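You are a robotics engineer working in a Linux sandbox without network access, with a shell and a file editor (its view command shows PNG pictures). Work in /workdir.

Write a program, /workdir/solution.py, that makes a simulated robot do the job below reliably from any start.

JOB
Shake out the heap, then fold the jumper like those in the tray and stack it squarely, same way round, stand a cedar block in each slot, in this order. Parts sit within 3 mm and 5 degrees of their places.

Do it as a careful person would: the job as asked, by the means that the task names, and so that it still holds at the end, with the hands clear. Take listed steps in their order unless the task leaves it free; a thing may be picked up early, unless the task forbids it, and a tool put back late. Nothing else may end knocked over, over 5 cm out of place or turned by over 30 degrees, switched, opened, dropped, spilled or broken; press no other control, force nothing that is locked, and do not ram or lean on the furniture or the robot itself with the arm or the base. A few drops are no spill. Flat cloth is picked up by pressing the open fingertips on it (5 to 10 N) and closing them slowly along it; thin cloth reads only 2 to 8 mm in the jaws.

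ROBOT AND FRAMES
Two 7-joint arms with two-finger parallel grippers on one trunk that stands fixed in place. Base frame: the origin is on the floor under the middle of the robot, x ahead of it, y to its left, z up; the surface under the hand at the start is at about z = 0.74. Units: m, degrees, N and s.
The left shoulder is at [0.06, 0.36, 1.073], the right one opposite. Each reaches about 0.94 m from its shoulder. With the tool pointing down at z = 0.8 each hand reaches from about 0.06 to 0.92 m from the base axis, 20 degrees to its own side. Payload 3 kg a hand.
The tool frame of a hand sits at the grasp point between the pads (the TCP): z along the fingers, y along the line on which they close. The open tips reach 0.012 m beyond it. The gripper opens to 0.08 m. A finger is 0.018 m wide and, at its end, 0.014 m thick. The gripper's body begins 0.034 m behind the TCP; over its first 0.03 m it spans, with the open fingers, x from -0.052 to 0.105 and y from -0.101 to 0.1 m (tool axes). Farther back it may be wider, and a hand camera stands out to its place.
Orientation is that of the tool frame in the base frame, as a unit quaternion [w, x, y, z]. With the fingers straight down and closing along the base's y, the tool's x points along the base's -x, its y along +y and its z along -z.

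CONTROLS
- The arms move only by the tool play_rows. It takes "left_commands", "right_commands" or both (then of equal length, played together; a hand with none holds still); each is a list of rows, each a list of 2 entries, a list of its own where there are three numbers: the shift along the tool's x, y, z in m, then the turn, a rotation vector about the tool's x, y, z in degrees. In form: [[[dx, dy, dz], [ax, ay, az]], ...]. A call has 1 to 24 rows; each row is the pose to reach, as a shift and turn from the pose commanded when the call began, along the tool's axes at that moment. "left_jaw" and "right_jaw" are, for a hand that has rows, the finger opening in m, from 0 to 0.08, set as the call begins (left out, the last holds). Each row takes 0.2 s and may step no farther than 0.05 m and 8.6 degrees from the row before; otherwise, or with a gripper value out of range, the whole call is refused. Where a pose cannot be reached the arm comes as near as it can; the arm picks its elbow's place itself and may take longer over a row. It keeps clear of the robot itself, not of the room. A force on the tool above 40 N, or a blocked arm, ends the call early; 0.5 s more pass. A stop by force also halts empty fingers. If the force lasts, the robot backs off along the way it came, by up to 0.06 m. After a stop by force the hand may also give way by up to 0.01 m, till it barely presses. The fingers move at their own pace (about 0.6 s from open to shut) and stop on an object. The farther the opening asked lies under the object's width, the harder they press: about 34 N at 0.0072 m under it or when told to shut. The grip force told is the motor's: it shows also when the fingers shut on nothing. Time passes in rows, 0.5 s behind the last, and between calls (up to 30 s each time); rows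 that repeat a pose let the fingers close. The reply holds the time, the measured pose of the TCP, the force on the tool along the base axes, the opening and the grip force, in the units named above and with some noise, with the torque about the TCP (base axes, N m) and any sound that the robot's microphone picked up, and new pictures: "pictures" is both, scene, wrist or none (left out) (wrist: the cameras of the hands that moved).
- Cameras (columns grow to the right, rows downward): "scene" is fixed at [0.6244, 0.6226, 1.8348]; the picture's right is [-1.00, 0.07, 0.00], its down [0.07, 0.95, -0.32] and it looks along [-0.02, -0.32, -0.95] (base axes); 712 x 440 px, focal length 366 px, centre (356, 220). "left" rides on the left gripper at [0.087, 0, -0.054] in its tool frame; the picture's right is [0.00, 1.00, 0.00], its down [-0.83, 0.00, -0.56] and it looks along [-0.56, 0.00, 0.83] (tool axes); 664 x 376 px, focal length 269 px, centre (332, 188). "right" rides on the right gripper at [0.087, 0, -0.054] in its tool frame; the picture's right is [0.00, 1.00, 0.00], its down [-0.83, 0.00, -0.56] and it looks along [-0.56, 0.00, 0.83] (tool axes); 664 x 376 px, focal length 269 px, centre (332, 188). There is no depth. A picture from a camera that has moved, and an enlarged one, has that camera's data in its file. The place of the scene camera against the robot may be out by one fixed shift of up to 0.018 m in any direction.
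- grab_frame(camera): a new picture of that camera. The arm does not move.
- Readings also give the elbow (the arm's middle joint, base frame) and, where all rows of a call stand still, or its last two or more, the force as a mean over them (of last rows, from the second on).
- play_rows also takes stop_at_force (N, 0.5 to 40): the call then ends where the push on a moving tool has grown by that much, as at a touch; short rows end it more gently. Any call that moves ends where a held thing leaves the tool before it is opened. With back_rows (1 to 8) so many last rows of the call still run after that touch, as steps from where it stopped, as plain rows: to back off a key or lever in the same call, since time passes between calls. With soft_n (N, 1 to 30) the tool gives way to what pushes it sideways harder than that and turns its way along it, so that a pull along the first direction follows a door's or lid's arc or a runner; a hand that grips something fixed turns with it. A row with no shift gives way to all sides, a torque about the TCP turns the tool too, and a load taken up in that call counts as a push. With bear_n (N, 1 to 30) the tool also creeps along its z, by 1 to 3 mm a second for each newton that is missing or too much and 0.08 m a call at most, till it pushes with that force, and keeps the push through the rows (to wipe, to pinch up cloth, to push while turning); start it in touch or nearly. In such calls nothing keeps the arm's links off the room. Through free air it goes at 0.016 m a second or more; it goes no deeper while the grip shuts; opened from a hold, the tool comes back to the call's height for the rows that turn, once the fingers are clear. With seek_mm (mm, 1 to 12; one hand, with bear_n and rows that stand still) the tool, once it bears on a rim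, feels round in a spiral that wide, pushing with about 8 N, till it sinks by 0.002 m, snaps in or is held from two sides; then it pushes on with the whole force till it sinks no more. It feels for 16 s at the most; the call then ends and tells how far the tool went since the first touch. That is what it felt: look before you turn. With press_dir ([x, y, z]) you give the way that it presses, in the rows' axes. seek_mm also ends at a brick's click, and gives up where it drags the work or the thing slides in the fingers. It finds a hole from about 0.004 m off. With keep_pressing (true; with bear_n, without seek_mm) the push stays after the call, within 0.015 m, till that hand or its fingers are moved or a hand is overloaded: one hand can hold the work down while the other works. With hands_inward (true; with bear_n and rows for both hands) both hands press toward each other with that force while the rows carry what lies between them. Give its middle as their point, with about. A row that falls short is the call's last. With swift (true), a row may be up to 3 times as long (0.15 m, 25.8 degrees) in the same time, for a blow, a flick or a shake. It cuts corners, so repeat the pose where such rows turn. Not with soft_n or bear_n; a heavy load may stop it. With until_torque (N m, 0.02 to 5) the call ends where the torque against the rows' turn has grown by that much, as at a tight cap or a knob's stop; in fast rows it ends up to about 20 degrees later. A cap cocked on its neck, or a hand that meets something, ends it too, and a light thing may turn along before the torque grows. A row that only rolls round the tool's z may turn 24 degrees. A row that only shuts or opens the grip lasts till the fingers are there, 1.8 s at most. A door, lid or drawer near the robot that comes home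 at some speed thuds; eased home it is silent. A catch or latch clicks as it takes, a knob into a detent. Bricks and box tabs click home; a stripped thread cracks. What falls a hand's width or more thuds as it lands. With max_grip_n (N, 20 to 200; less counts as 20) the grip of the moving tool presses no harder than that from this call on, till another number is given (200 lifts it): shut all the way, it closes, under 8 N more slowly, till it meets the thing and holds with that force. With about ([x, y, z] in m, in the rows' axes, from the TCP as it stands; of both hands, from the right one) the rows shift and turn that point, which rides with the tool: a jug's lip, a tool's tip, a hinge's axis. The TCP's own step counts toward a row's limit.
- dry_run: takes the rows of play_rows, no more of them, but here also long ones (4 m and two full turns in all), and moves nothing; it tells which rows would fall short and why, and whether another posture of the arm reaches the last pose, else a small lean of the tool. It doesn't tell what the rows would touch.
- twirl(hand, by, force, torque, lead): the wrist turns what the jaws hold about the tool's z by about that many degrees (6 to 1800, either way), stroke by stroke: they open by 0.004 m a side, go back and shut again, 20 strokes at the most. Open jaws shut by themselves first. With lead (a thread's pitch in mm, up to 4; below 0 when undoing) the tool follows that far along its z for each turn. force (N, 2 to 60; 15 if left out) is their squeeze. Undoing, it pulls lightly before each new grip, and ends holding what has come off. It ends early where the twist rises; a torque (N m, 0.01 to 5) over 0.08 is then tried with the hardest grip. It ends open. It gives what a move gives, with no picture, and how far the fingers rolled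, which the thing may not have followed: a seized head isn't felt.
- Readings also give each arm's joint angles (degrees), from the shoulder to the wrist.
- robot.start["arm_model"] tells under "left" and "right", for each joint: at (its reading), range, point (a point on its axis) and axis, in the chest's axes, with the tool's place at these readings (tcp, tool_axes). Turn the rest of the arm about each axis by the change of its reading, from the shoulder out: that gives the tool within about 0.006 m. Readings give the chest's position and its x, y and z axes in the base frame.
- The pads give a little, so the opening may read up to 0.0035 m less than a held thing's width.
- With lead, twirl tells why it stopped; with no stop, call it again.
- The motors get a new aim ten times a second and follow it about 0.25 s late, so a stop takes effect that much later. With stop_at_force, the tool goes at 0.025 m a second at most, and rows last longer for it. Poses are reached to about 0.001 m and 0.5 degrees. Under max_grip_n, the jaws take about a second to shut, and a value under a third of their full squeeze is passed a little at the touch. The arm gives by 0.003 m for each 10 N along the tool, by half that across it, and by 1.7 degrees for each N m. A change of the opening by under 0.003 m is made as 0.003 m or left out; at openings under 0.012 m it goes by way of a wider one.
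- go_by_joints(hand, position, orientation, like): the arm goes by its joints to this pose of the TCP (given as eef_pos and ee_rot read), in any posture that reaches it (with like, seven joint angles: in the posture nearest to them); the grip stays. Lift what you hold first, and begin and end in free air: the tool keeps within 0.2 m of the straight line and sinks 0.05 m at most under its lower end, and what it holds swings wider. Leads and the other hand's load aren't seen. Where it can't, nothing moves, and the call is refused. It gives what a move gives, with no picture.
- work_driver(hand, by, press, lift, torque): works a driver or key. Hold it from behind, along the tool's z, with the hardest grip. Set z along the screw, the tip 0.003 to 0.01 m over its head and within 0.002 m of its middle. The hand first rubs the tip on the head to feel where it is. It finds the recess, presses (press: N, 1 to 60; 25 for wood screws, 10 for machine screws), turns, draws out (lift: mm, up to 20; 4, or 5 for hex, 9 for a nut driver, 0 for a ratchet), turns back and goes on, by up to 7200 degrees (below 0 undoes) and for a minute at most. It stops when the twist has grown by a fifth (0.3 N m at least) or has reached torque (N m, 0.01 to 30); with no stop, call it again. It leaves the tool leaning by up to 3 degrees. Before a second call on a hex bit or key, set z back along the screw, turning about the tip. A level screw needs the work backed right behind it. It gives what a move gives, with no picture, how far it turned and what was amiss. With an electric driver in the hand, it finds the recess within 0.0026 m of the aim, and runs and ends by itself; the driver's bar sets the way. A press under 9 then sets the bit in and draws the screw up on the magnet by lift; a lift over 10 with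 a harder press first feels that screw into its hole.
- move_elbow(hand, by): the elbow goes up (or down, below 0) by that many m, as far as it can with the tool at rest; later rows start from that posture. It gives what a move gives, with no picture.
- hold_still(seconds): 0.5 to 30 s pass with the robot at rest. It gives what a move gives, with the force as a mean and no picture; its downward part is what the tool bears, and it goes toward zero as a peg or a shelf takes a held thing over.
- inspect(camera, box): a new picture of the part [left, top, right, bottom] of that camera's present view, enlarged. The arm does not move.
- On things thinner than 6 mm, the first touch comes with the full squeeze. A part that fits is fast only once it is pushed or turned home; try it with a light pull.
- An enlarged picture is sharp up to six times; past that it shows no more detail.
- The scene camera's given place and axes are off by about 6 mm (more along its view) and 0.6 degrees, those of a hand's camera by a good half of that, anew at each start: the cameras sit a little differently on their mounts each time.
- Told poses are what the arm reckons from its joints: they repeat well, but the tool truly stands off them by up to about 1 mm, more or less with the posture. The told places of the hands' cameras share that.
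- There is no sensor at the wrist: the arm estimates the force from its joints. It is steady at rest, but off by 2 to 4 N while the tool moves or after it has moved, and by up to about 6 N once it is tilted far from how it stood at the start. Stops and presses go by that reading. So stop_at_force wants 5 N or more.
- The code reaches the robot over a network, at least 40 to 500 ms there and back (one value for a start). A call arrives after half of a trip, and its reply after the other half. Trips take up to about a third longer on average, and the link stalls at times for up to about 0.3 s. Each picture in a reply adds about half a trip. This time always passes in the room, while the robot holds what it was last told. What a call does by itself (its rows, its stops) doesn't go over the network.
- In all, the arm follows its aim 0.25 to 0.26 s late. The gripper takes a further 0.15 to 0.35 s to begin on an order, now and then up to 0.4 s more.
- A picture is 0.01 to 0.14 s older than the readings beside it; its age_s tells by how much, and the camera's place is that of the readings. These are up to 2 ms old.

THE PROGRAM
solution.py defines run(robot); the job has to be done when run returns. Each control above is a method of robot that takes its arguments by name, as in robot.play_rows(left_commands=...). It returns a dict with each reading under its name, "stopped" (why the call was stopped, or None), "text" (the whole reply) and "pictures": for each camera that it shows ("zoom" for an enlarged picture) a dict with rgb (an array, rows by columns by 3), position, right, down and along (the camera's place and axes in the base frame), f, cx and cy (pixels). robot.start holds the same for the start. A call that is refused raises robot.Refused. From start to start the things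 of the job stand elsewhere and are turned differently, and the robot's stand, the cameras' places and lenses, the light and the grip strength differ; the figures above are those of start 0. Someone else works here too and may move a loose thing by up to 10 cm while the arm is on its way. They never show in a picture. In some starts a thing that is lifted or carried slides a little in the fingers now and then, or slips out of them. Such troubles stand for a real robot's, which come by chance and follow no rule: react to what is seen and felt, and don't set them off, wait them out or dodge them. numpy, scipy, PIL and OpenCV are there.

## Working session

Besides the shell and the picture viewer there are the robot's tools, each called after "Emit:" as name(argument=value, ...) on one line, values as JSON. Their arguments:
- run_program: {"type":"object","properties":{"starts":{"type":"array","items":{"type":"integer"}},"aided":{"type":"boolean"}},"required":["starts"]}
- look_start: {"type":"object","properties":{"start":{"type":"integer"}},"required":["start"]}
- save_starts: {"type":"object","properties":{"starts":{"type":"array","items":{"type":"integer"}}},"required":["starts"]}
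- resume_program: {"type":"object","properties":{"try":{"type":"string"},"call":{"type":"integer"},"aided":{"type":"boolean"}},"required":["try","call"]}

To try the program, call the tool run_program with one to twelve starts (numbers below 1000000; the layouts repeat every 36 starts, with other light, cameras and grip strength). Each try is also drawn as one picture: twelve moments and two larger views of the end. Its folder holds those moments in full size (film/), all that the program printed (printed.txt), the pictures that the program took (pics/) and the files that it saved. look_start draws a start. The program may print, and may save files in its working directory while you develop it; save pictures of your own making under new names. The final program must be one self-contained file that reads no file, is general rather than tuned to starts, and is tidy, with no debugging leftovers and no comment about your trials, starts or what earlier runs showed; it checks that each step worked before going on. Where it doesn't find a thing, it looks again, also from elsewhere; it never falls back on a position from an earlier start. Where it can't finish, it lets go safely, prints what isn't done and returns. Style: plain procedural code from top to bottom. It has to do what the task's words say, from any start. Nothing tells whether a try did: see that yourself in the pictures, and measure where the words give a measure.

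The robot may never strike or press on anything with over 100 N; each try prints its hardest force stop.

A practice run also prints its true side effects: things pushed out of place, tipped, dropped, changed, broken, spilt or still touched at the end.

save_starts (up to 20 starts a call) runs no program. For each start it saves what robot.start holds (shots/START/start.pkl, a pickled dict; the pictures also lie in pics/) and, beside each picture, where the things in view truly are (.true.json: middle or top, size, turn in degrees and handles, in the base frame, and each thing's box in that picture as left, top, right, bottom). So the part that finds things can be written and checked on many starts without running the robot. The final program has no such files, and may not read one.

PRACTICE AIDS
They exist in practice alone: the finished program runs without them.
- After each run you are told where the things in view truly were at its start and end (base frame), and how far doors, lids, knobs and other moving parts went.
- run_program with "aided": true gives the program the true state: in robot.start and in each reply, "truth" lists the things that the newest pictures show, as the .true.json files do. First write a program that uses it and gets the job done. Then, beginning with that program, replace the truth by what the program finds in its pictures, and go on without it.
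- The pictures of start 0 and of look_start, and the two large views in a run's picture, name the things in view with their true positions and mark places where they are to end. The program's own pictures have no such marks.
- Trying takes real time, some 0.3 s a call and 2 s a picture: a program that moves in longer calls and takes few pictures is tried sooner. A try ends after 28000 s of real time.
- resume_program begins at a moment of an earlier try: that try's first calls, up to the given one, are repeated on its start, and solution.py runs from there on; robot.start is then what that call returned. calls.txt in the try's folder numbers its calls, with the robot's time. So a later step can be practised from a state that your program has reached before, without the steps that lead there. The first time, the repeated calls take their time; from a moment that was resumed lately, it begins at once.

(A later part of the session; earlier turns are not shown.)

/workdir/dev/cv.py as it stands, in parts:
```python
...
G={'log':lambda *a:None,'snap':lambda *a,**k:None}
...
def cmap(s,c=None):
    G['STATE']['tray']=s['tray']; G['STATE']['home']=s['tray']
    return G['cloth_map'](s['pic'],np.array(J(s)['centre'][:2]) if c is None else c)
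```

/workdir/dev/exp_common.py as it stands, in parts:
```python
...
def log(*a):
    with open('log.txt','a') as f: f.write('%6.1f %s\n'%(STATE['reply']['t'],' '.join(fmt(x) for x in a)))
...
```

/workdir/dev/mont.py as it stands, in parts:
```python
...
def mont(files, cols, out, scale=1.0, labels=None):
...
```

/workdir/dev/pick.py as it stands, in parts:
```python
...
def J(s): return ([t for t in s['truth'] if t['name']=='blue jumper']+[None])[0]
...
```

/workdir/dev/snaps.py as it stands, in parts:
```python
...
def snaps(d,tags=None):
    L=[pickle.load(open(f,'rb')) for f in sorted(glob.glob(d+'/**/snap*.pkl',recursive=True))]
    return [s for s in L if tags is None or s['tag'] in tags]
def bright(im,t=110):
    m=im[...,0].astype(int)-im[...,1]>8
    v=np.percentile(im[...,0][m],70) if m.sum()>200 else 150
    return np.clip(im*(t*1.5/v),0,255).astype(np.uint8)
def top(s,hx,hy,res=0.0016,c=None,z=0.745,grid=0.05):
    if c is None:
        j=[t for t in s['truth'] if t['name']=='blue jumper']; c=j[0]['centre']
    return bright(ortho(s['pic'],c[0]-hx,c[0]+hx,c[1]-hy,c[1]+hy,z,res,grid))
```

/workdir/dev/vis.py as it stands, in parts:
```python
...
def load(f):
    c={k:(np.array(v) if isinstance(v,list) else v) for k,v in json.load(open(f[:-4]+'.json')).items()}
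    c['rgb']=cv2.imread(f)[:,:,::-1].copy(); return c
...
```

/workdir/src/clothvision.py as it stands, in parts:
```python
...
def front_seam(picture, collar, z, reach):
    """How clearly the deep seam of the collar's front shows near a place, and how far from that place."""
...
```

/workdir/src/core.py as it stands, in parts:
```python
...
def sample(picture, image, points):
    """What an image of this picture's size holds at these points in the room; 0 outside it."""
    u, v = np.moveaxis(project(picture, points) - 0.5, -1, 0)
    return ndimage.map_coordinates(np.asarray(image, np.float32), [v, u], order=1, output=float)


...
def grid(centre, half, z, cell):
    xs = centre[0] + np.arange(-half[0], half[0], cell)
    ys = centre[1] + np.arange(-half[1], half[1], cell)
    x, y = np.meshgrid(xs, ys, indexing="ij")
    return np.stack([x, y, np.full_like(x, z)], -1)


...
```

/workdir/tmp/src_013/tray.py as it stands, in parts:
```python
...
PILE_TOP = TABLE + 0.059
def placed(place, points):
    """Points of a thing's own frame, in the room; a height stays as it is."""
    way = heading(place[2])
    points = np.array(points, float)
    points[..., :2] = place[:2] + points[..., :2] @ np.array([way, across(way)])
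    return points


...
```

```bash
cd /workdir && cat dev/cv.py dev/pick.py dev/snaps.py; cat > tmp/t16.py <<'E'
import sys; sys.path.insert(0,'/workdir/dev')
from pick import *
import re
exec(''.join(open('/workdir/src/'+f).read()+'\n' for f in ('core.py','tray.py','survey.py','clothvision.py')))
ims=[];lab=[]
for d in sorted(glob.glob('/workdir/runs/01[3-9]_start*')):
    L=[s for s in snaps(d) if s['tag'] in sys.argv[1].split(',')]
    if not L: continue
    m=re.findall(r' pile (\[.*?\])',open(d+'/log.txt').read())
    if not m: continue
    pile=np.array(eval(m[-1]))
    for s in L[-1:]:
        pic=s['pic']; z=PILE_TOP+0.028
        collar=np.r_[placed(pile,(0.085,0)),pile[2]+180]
        seam=front_seam(pic,collar,z,0.03)
        grey=np.log(pic['rgb'].astype(np.float32).sum(-1)+10)
        g=ndimage.gaussian_filter(sample(pic,grey,placed(pile,grid((-0.02,0),(0.055,0.07),z,0.001))),2.0)
        gr=np.hypot(*np.gradient(g))
        print(d[-11:],'h %.2f'%(pic['position'][2]-0.74),'seam %.4f'%seam[0],np.round(seam[1],3),'grad %.4f %.4f std %.3f'%(gr.mean(),np.percentile(gr,90),g.std()))
        ims.append(top(s,0.14,0.14,0.0009,c=pile,z=z,grid=0)); lab.append(d[-11:]+' %.3f %.4f'%(seam[0],gr.mean()))
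mont(ims,6,'/workdir/view/a.png',1,lab)
E
python3 tmp/t16.py end
```

```text
# offline access to the vision code
import sys; sys.path.insert(0,'/workdir/dev')
from pick import *
G={'log':lambda *a:None,'snap':lambda *a,**k:None}
for f in ('core','tray','survey','clothvision'): exec(open(f'/workdir/src/{f}.py').read(),G)
def cmap(s,c=None):
    G['STATE']['tray']=s['tray']; G['STATE']['home']=s['tray']
    return G['cloth_map'](s['pic'],np.array(J(s)['centre'][:2]) if c is None else c)
# pick.py run "start@time,..." hx hy res cols : top views of the snaps nearest to those times
import sys; sys.path.insert(0,'/workdir/dev')
from snaps import *
def get(run,st,t):
    L=snaps(f'/workdir/runs/{run}_start{st}'); return min(L,key=lambda s:abs(s['t']-t))
def J(s): return ([t for t in s['truth'] if t['name']=='blue jumper']+[None])[0]
if __name__=='__main__':
    run=sys.argv[1]; hx,hy,res=map(float,sys.argv[3:6]); ims=[];lab=[]
    for it in sys.argv[2].split(','):
        st,t=it.split('@'); s=get(run,st,float(t)); c=J(s)['centre']
        ims.append(top(s,hx,hy,res,c=c,z=0.745 if c[2]<0.78 else 0.81,grid=0)); lab.append(it)
    mont(ims,int(sys.argv[6]),'/workdir/view/a.png',1,lab)
import sys,pickle,glob,os; sys.path.insert(0,'/workdir/dev')
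from vis import *; from mont import mont
def snaps(d,tags=None):
    L=[pickle.load(open(f,'rb')) for f in sorted(glob.glob(d+'/**/snap*.pkl',recursive=True))]
    return [s for s in L if tags is None or s['tag'] in tags]
def bright(im,t=110):
    m=im[...,0].astype(int)-im[...,1]>8
    v=np.percentile(im[...,0][m],70) if m.sum()>200 else 150
    return np.clip(im*(t*1.5/v),0,255).astype(np.uint8)
def top(s,hx,hy,res=0.0016,c=None,z=0.745,grid=0.05):
    if c is None:
        j=[t for t in s['truth'] if t['name']=='blue jumper']; c=j[0]['centre']
    return bright(ortho(s['pic'],c[0]-hx,c[0]+hx,c[1]-hy,c[1]+hy,z,res,grid))
/013_start1 h 0.25 seam 0.0818 [ 0.013 -0.013] grad 0.0630 0.0471 std 2.525
013_start13 h 0.25 seam 0.0545 [ 0.026 -0.014] grad 0.0625 0.0560 std 2.393
013_start17 h 0.25 seam 0.0156 [0.015 0.01 ] grad 0.0602 0.0485 std 2.526
013_start21 h 0.25 seam 0.0649 [0.015 0.01 ] grad 0.0591 0.0412 std 2.397
013_start30 h 0.25 seam 0.0680 [0.028 0.004] grad 0.0617 0.0487 std 2.652
013_start34 h 0.25 seam 0.0089 [0.029 0.029] grad 0.0579 0.0365 std 2.350
/014_start1 h 0.32 seam 0.0322 [ 0.014 -0.027] grad 0.0137 0.0279 std 0.166
014_start13 h 0.32 seam 0.0213 [-0.03  -0.009] grad 0.0130 0.0254 std 0.191
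014_start17 h 0.32 seam 0.0359 [ 0.005 -0.01 ] grad 0.0120 0.0233 std 0.167
/014_start2 h 0.32 seam -0.0114 [ 0.017 -0.028] grad 0.0257 0.0559 std 0.279
014_start21 h 0.32 seam -0.0030 [-0.006  0.006] grad 0.0332 0.0760 std 0.254
014_start22 h 0.32 seam 0.0477 [ 0.    -0.003] grad 0.0159 0.0285 std 0.178
014_start28 h 0.32 seam 0.0569 [0.018 0.007] grad 0.0103 0.0179 std 0.149
014_start30 h 0.32 seam -0.0133 [ 0.021 -0.014] grad 0.0319 0.0605 std 0.311
014_start34 h 0.32 seam 0.0538 [0.011 0.002] grad 0.0102 0.0183 std 0.166
/014_start9 h 0.32 seam 0.0553 [ 0.013 -0.008] grad 0.0154 0.0280 std 0.172
```

View /workdir/view/a.png

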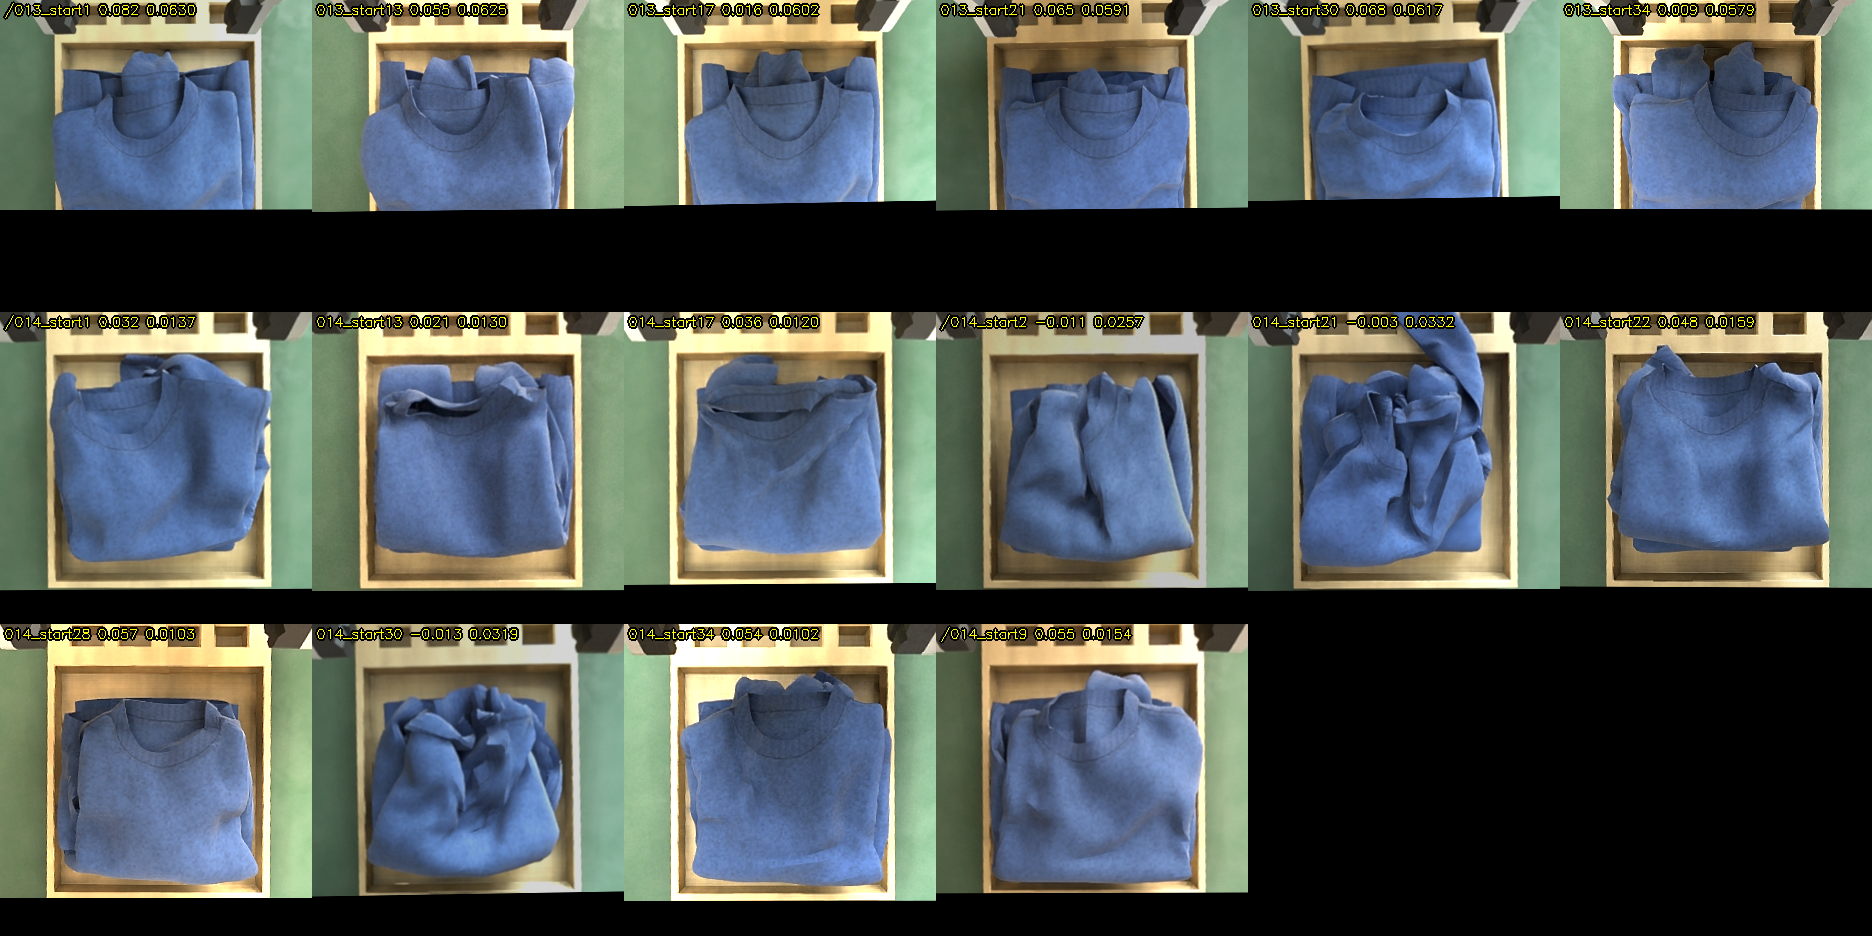

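```bash
cd /workdir && cat > tmp/t17.py <<'E'
import sys; sys.path.insert(0,'/workdir/dev')
from pick import *
for d in sorted(glob.glob(f'/workdir/runs/{sys.argv[1]}_start*')):
    L=[s for s in snaps(d) if s['tag'] in ('end','stack_faults')]
    for s in L:
        j=J(s); P=[t for t in s['truth'] if t['name']=='folded jumper']
        if not j or not P: continue
        p=max(P,key=lambda t:t['centre'][2]); c=np.array(p['centre'][:2]); a=np.radians((p['yaw']+45)%90-45); R=np.array([[np.cos(a),-np.sin(a)],[np.sin(a),np.cos(a)]])
        f=lambda q:np.rint(1000*np.c_[(np.atleast_2d(q)[:,:2]-c)@R,np.atleast_2d(q)[:,2]-0.799]).astype(int).tolist()
        print(d[-11:],int(s['t']),'c',f(j['centre'])[0],'top',round(1000*(j['top_z']-0.799)),'corn',f(j['corners']),'neck',f(j['neck']) if 'neck' in j else None,'cuffs',f(j['own_corners'])[:2],'sh',f(j['own_corners'])[2:])
E
python3 tmp/t17.py 013; python3 tmp/t17.py 014; grep -n "def fold_in_half" -A4 runs/013_start1/solution.py; python3 - <<'E'
import pickle,glob
s=pickle.load(open(sorted(glob.glob('/workdir/runs/014_start28/snap*end.pkl'))[-1],'rb'))
for t in s['truth']: print(t)
E
```

```text
/013_start1 284 c [-12, 6, 14] top 45 corn [[-92, 90, 22], [-79, -91, 4], [88, -92, 13], [87, 91, 4]] neck [[58, 14, 22]] cuffs [[69, 12, 8], [105, 20, -2]] sh [[27, -19, 16], [7, 56, 8]]
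013_start13 351 c [-6, -6, 15] top 44 corn [[-93, 80, 18], [-74, -89, 7], [90, -109, -5], [90, 84, 13]] neck [[58, 4, 21]] cuffs [[96, 35, -3], [95, -74, 1]] sh [[21, -46, 22], [6, 70, 10]]
013_start17 264 c [-9, -6, 14] top 38 corn [[-91, 74, 13], [-90, -87, 9], [92, -99, 5], [90, 76, 8]] neck [[64, -5, 30]] cuffs [[78, -13, 3], [98, -23, 3]] sh [[14, -63, 9], [-27, 84, 1]]
013_start21 362 c [-18, -3, 15] top 38 corn [[-86, 89, 8], [-95, -85, 20], [80, -93, 12], [86, 88, 8]] neck [[56, -11, 27]] cuffs [[65, -33, 17], [78, -4, 21]] sh [[16, -21, 16], [13, 48, 8]]
013_start30 300 c [-21, -5, 15] top 43 corn [[-89, 83, 16], [-89, -88, 24], [93, -86, 10], [82, 89, 10]] neck [[56, -5, 10]] cuffs [[77, -23, 6], [2, 47, 17]] sh [[14, -61, 15], [19, 34, 20]]
013_start34 291 c [8, -1, 9] top 43 corn [[-81, 82, 11], [-85, -79, 6], [123, -47, -48], [80, 103, 3]] neck [[55, -33, 14]] cuffs [[92, 63, -48], [124, -43, -47]] sh [[23, -25, 16], [37, 48, 14]]
/014_start1 253 c [14, -2, 10] top 45 corn [[-82, 81, 10], [-65, -85, 12], [80, -101, -18], [92, 95, 6]] neck [[75, 31, 11]] cuffs [[77, -29, 5], [127, 29, -36]] sh [[65, -88, 25], [9, 31, 16]]
014_start13 282 c [10, -2, 13] top 50 corn [[-69, 77, 20], [-67, -93, 18], [88, -105, -1], [104, 81, -4]] neck [[57, 1, 30]] cuffs [[96, 66, -49], [107, -49, -15]] sh [[33, -50, 8], [5, 51, 18]]
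014_start17 254 c [10, -5, 14] top 49 corn [[-78, -85, 12], [72, -102, -13], [121, 42, -24], [-47, 98, 6]] neck [[50, 12, 25]] cuffs [[106, 5, -49], [85, -44, 11]] sh [[72, -67, 15], [-12, 74, 20]]
/014_start2 255 c [-14, -5, 16] top 50 corn [[-66, 89, 13], [-73, -96, 15], [88, -79, 7], [58, 64, 16]] neck [[75, -9, 14]] cuffs [[43, -13, 9], [50, 28, 21]] sh [[37, -21, 11], [4, 47, 19]]
014_start21 326 c [15, 4, 10] top 46 corn [[-86, 91, 11], [-50, -52, 10], [187, -54, -27], [215, 21, -45]] neck [[54, 25, 20]] cuffs [[26, -40, 7], [204, 24, -47]] sh [[73, -44, 17], [-19, 51, 8]]
014_start22 418 c [11, -4, 12] top 47 corn [[-70, -102, 23], [98, -106, -11], [136, 62, -25], [-51, 91, 12]] neck [[88, 5, 10]] cuffs [[117, 37, -49], [99, -61, 3]] sh [[49, -46, 10], [-1, 64, 15]]
014_start28 320 c [-27, -6, 17] top 48 corn [[-78, 88, 13], [-88, -91, 17], [78, -73, 3], [67, 87, 4]] neck [[75, -9, 8]] cuffs [[-5, -19, 5], [-1, 40, 5]] sh [[19, -22, 4], [-4, 27, 6]]
014_start30 289 c [-17, 1, 18] top 49 corn [[-73, 92, 10], [-71, -78, 12], [66, -69, 2], [83, 54, 7]] neck [[65, 0, 8]] cuffs [[52, -47, 18], [21, 51, 20]] sh [[25, -8, 8], [3, 46, 20]]
014_start34 295 c [-1, -8, 10] top 39 corn [[-83, 83, 13], [-94, -92, 13], [113, -69, -40], [76, 73, 2]] neck [[82, -8, 13]] cuffs [[100, 1, -13], [123, -49, -43]] sh [[41, -54, 12], [-6, 88, 12]]
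/014_start9 275 c [-8, -6, 11] top 39 corn [[-96, -93, 10], [56, -106, -2], [78, 91, 6], [-87, 99, 12]] neck [[86, 0, 12]] cuffs [[24, -69, 6], [93, -42, -46]] sh [[18, -67, 16], [16, 30, 5]]
1000:def fold_in_half(place):
1001-    """Lays the collar end of the strip over onto its hem."""
1002-    cloth = see_jumper(placed(place, (0.175, 0.0)), 0.4)
1003-    strip, length = middle_line(cloth, place[2])
1004-    log("strip", own(place, strip), strip[2] - place[2], length, np.round(1000 * widths(cloth, strip, length)))  # dev
{'name': 'blue jumper', 'centre': [0.329, -0.413, 0.816], 'corners': [[0.278, -0.319, 0.812], [0.268, -0.498, 0.816], [0.434, -0.48, 0.802], [0.423, -0.32, 0.803]], 'top_z': 0.847, 'own_corners': [[0.351, -0.426, 0.804], [0.355, -0.367, 0.804], [0.375, -0.429, 0.803], [0.352, -0.38, 0.805]], 'lies_open': 0.21, 'neck': [0.431, -0.416, 0.807]}
{'name': 'cedar block', 'centre': [0.608, -0.481, 0.773], 'size': [0.034, 0.022, 0.05], 'yaw': -97.0, 'tilt': 0, 'foot_top_z': [0.748, 0.798]}
{'name': 'cedar block', 'centre': [0.675, -0.464, 0.773], 'size': [0.034, 0.022, 0.05], 'yaw': -93.0, 'tilt': 0, 'foot_top_z': [0.748, 0.798]}
{'name': 'cedar block', 'centre': [0.608, -0.529, 0.773], 'size': [0.034, 0.022, 0.05], 'yaw': -93.0, 'tilt': 0, 'foot_top_z': [0.748, 0.798]}
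{'name': 'cedar block', 'centre': [0.672, -0.532, 0.773], 'size': [0.034, 0.022, 0.05], 'yaw': -93.0, 'tilt': 0, 'foot_top_z': [0.748, 0.798]}
{'name': 'folded jumper', 'centre': [0.356, -0.407, 0.786], 'size': [0.184, 0.183, 0.026], 'yaw': -90.0, 'tilt': 0, 'foot_top_z': [0.774, 0.799]}
{'name': 'folded jumper', 'centre': [0.354, -0.409, 0.761], 'size': [0.184, 0.183, 0.026], 'yaw': -91.0, 'tilt': 0, 'foot_top_z': [0.747, 0.775]}
{'name': 'woollens tray', 'centre': [0.383, -0.409, 0.755], 'size': [0.25, 0.32, 0.03], 'yaw': -90.0, 'tilt': 0, 'foot_top_z': [0.74, 0.77]}
{'name': 'cedar block board', 'centre': [0.642, -0.497, 0.746], 'size': [0.14, 0.14, 0.012], 'yaw': -93.0, 'tilt': 0, 'foot_top_z': [0.74, 0.752]}
```

```bash
cd /workdir && python3 - <<'E'
import sys; sys.path.insert(0,'/workdir/dev')
from pick import *
import re
ims=[]
for st in (28,34,9):
    d=f'/workdir/runs/014_start{st}'; pile=np.array(eval(re.findall(r' pile (\[.*?\])',open(d+'/log.txt').read())[-1]))
    s=[s for s in snaps(d) if s['tag']=='find_tray'][1]
    p=[t for t in s['truth'] if t['name']=='folded jumper'][0]
    ims.append(top(s,0.14,0.14,0.0006,c=p['centre'],z=0.797,grid=0))
for st in (28,34,9):
    d=f'/workdir/runs/014_start{st}'; s=[s for s in snaps(d) if s['tag']=='end'][0]; p=[t for t in s['truth'] if t['name']=='folded jumper'][0]
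    ims.append(top(s,0.14,0.14,0.0006,c=p['centre'],z=0.82,grid=0))
mont(ims,3,'/workdir/view/a.png',1,['']*6)
E
```

```text
(no output)
```

View /workdir/view/a.png

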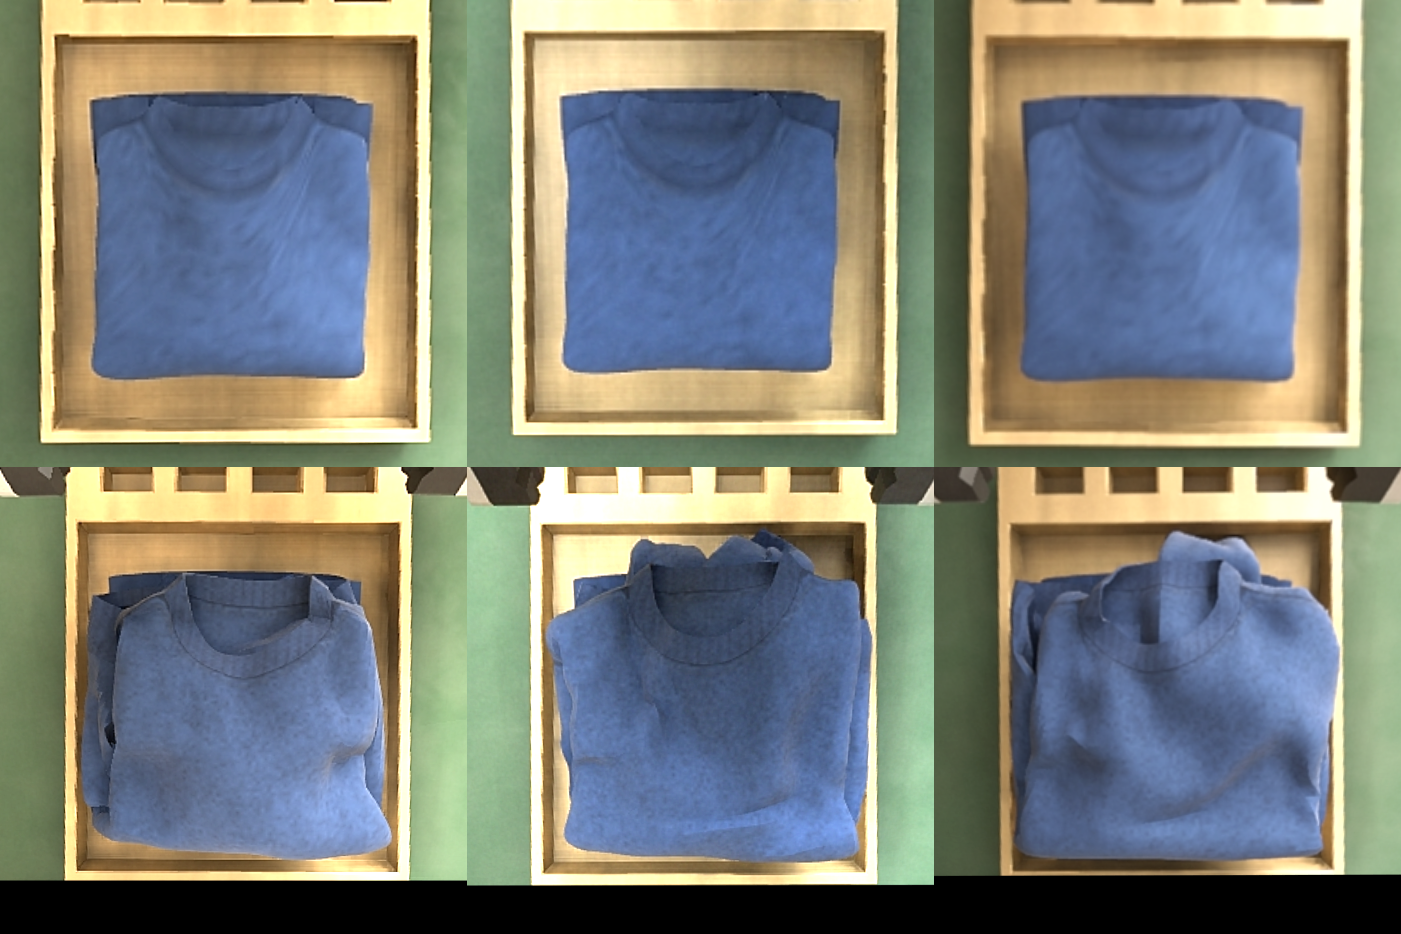

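```bash
cd /workdir && for d in runs/013_start* runs/014_start*; do grep " pack " $d/log.txt | grep -o "top_z: [0-9.]*" | head -1 | tr '\n' ' '; grep " tuck " $d/log.txt | tail -1| grep -o "top_z: [0-9.]*" | head -1 | tr '\n' ' '; echo $d; done | grep top_z; sed -n '/lift_by_fold/,$p' runs/014_start34/trace.txt | cut -c1-330 | head -24
```

```text
top_z: 0.7900 top_z: 0.7830 runs/013_start1
top_z: 0.7910 top_z: 0.7750 runs/013_start13
top_z: 0.7800 runs/013_start15
top_z: 0.7840 top_z: 0.7780 runs/013_start17
top_z: 0.7900 runs/013_start2
top_z: 0.7900 top_z: 0.7760 runs/013_start21
top_z: 0.7750 runs/013_start22
top_z: 0.7860 top_z: 0.7810 runs/013_start30
top_z: 0.7950 top_z: 0.7800 runs/013_start34
top_z: 0.7810 runs/013_start9
top_z: 0.8070 top_z: 0.7930 runs/014_start0
top_z: 0.8000 top_z: 0.7890 runs/014_start1
top_z: 0.7850 runs/014_start13
top_z: 0.7900 top_z: 0.7830 runs/014_start15
top_z: 0.7780 runs/014_start17
top_z: 0.7870 top_z: 0.7790 runs/014_start2
top_z: 0.8000 top_z: 0.7940 runs/014_start21
top_z: 0.7770 runs/014_start22
top_z: 0.8000 top_z: 0.7940 runs/014_start28
top_z: 0.7950 top_z: 0.7900 runs/014_start30
top_z: 0.7910 top_z: 0.7840 runs/014_start34
top_z: 0.7910 top_z: 0.7820 runs/014_start9
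103  259.2 move<pinch<lift_by_fold n4 {'left_jaw': 0.045, 'right_jaw': 0.045} | l [0.61, 0.362, 0.775, -85, 1, -15] F[-0.6, -2.0, 0.7] w0.0446 q[-23, 33, 20, 126, 10, 23, -100] | r [0.619, 0.227, 0.775, 80, 2, 15] F[1.1, -0.1, 0.1] w0.0448 q[38, 68, 11, 60, -1, 41, -38]  
104  260.8 pinch<lift_by_fold<insist n4 {'bear_n': 7} | l [0.609, 0.36, 0.769, -85, 2, -15] F[2.0, -0.5, 1.6] w0.0446 q[-23, 34, 20, 126, 10, 22, -100] | r [0.618, 0.228, 0.768, 80, 2, 15] F[1.5, -0.4, 0.9] w0.0448 q[39, 69, 11, 58, -1, 41, -38]  
105  262.5 pinch<lift_by_fold<insist n4 {'bear_n': 7} | l [0.61, 0.359, 0.765, -85, 2, -15] F[0.6, -1.5, 4.5] w0.0446 q[-23, 35, 20, 125, 10, 22, -100] | r [0.62, 0.231, 0.763, 80, 3, 15] F[0.0, -1.5, 4.6] w0.0448 q[39, 70, 11, 57, -2, 41, -38]  
106  268.7 set_jaws<pinch<lift_by_fold n3 {'bear_n': 7, 'left_jaw': 0.0, 'right_jaw': 0.0} | l [0.61, 0.358, 0.763, -85, 2, -15] F[-0.4, -1.6, 7.5] w0.0076 q[-23, 35, 20, 125, 10, 21, -100] | r [0.62, 0.232, 0.762, 80, 3, 15] F[1.4, -0.3, 7.3] w0.0079 q[39, 71, 11, 56, -2, 42, -37]  
107  271.7 move<lift_by_fold<insist n11 {} | l [0.75, 0.374, 1.018, -85, 1, -15] F[-0.1, -2.3, 0.1] w0.0074 q[-20, 29, 19, 88, 6, 64, -90] | r [0.757, 0.241, 1.015, 80, 38, 49] F[3.2, -0.5, -2.1] w0.0072 q[28, 65, 25, 55, 0, 3, -54]  
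108  272.6 move<lift_by_fold<insist n1 {} | l [0.748, 0.374, 1.022, -85, 2, -15] F[0.5, -1.6, 0.1] w0.0074 q[-21, 28, 20, 89, 7, 63, -91] | r [0.757, 0.24, 1.022, 80, 38, 49] F[2.2, -0.2, -3.0] w0.0072 q[28, 64, 25, 56, 0, 3, -54]  
109  277.8 move<lay_on_pile<stack_jumper n22 {} | l [0.504, -0.089, 1.031, -90, 0, -15] F[0.3, -3.1, -0.9] w0.0074 q[9, 14, 36, 113, 3, 45, -49] | r [0.502, -0.224, 1.029, 75, 0, 15] F[1.4, 1.8, 0.3] w0.0070 q[-36, -19, 47, 140, 35, 56, -86]  
110  282.0 move<lay_on_pile<stack_jumper n17 {} | l [0.325, -0.09, 0.823, -90, -3, -15] F[1.6, -1.6, 5.2] w0.0076 q[24, 24, 31, 140, -4, 10, -35] | r [0.321, -0.224, 0.824, 75, -12, 10] F[6.0, 1.5, 5.6] w0.0070 q[-28, -5, 56, 167, 43, 28, -88]  
111  284.4 set_jaws<let_go<lay_on_pile n1 {'left_jaw': 0.045, 'right_jaw': 0.045} | l [0.325, -0.09, 0.824, -90, -3, -15] F[-1.5, -0.7, 3.8] w0.0454 q[24, 24, 31, 140, -4, 9, -34] | r [0.322, -0.224, 0.826, 75, -11, 10] F[-2.4, -1.9, 12.3] w0.0443 q[-27, -6, 56, 168, 44, 28, -88]  
112  286.6 move<let_go<lay_on_pile n7 {} | l [0.324, -0.03, 0.932, -90, -3, -15] F[0.7, -1.1, -0.7] w0.0454 q[2, -4, 54, 148, 32, 28, -62] | r [0.322, -0.285, 0.931, 75, -14, 10] F[1.3, 1.5, -0.6] w0.0450 q[-26, -35, 40, 167, 37, 63, -93]  
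113  290.1 attempt<travel<park n0 {'goal': [0.4, 0.78, 1.1, 0.0, 0.0, 0.0]} | l [0.4, 0.779, 1.1, 0, 0, 0] F[0.4, -0.9, 0.7] w0.0454 q[-46, -2, -5, 117, 0, 65, -50]  
114  293.3 move<look<overhang n12 {'pictures': 'wrist', 'right_jaw': 0.08} | r [0.465, -0.158, 1.076, 0, -24, 0] F[0.9, -1.6, 0.4] w0.0799 q[-61, -18, 78, 118, 22, 90, 8]  
115  295.0 move<look<run n4 {'pictures': 'wrist', 'right_jaw': 0.08} | r [0.465, -0.158, 0.976, 0, -24, 0] F[0.3, 0.0, 1.4] w0.0799 q[-80, -18, 100, 126, 25, 77, 5]  
116  299.0 attempt<travel<park n0 {'goal': [0.4, -0.22, 1.1, 0.0, 0.0, 0.0]} | r [0.4, -0.221, 1.1, 0, 0, 0] F[4.4, -0.4, -0.8] w0.0799 q[22, -34, 0, 147, 0, 67, 23]  
```

```bash
cd /workdir && cat > tmp/t18.py <<'E'
import sys; sys.path.insert(0,'/workdir/dev')
from cv import *
import re
ims=[];lab=[]
for run,st in [('014',s) for s in (0,21,28,2,17,30,22,34,13,1,15,9)]:
    d=f'/workdir/runs/{run}_start{st}'; L=snaps(d); k=max(i for i,s in enumerate(L) if s['tag']=='shake_out'); s=L[k-1]
    place=np.array(eval(re.findall(r' flat (\[.*?\])',open(d+'/log.txt').read())[-1])); c=G['placed'](place,(0.15,0.0))
    cloth=cmap(s,c); res=0.0018; im=top(s,0.23,0.38,res,c=c,z=0.745,grid=0).copy(); px=lambda p:(int((c[1]+0.38-p[1])/res),int((c[0]+0.23-p[0])/res))
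    t=''
    for side in (1,-1):
        e,w=G['cloth_tip'](cloth,side*G['across'](G['heading'](place[2]))); cv2.circle(im,px(e),4,(255,0,0),-1); cv2.line(im,px(e),px(e+0.03*w),(255,0,0),1)
        t+=' %.3f'%np.linalg.norm(G['own'](place,e)-[0.13,side*0.15])
    for q in J(s)['own_corners'][:2]: cv2.circle(im,px(q),4,(255,255,0),1)
    ims.append(im); lab.append(f'{st}'+t)
mont(ims,4,'/workdir/view/a.png',1,lab)
for d in sorted(glob.glob('/workdir/runs/01[34]_start*')):
    for l in open(d+'/log.txt'):
        if ' pile [' in l:
            p=eval(re.search(r'pile (\[.*?\])',l).group(1)); t=[eval(x) for x in re.findall(r'centre: (\[.*?\])',l)]; t=max(t,key=lambda q:q[2]); print(np.rint(1000*(np.array(p[:2])-t[:2])),round(p[2],1),re.search(r'yaw: (\S+),',l).group(1),end=' | ')
E
python3 tmp/t18.py
```

```text
[0. 1.] 0.0 -89.0000 | [-1. -1.] 0.0 -89.0000 | [ 1. -1.] 0.0 -89.0000 | [-0.  1.] 1.5 -89.0000 | [ 1. -3.] 0.9 -89.0000 | [-1. -0.] 0.0 -89.0000 | [ 0. -1.] 0.0 -89.0000 | [0. 1.] 0.0 -89.0000 | [-0. -1.] 0.0 -89.0000 | [0. 0.] 0.0 -89.0000 | [ 0. -1.] 0.0 -89.0000 | [2. 1.] 0.0 -89.0000 | [1. 1.] 0.0 -89.0000 | [-0. -2.] 0.0 -89.0000 | [2. 0.] 0.0 -90.0000 | [ 2. -3.] 1.0 -89.0000 | [1. 1.] 0.0 -89.0000 | [ 0. -1.] 0.0 -89.0000 | 
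```

View /workdir/view/a.png

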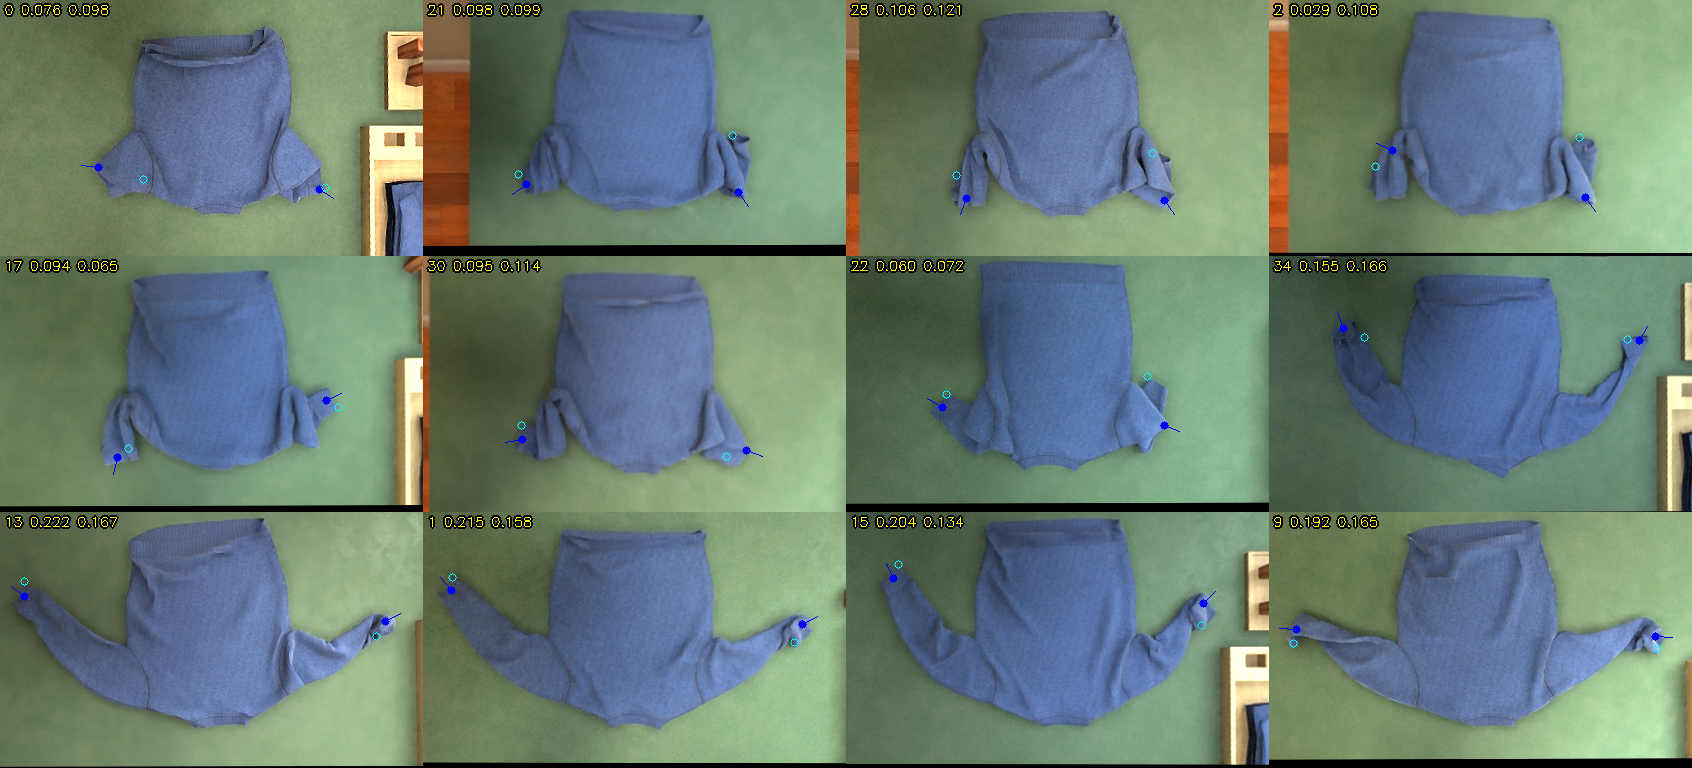

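```bash
cd /workdir && cat > tmp/t19.py <<'E'
import sys; sys.path.insert(0,'/workdir/dev')
from pick import *
ims=[];lab=[]
for run,sts in [a.split(':') for a in sys.argv[2:]]:
  for st in sts.split(','):
    L=[s for s in snaps(f'/workdir/runs/{run}_start{st}') if s['tag']=='drape']; s=L[0]
    im=s['pic']['rgb'][:300,:480]; ims.append(bright(np.ascontiguousarray(im)) if 0 else np.ascontiguousarray(im)); lab.append(f"{run} {st} yaw {s['poses']['left'][3]:.0f}")
mont(ims,int(sys.argv[1]),'/workdir/view/a.png',1,lab)
E
python3 tmp/t19.py 4 014:21,28,2,17,30,0 013:0,28 014:34,13,1,15,9,22 013:21,2,17,30,34,15
```

```text
(no output)
```

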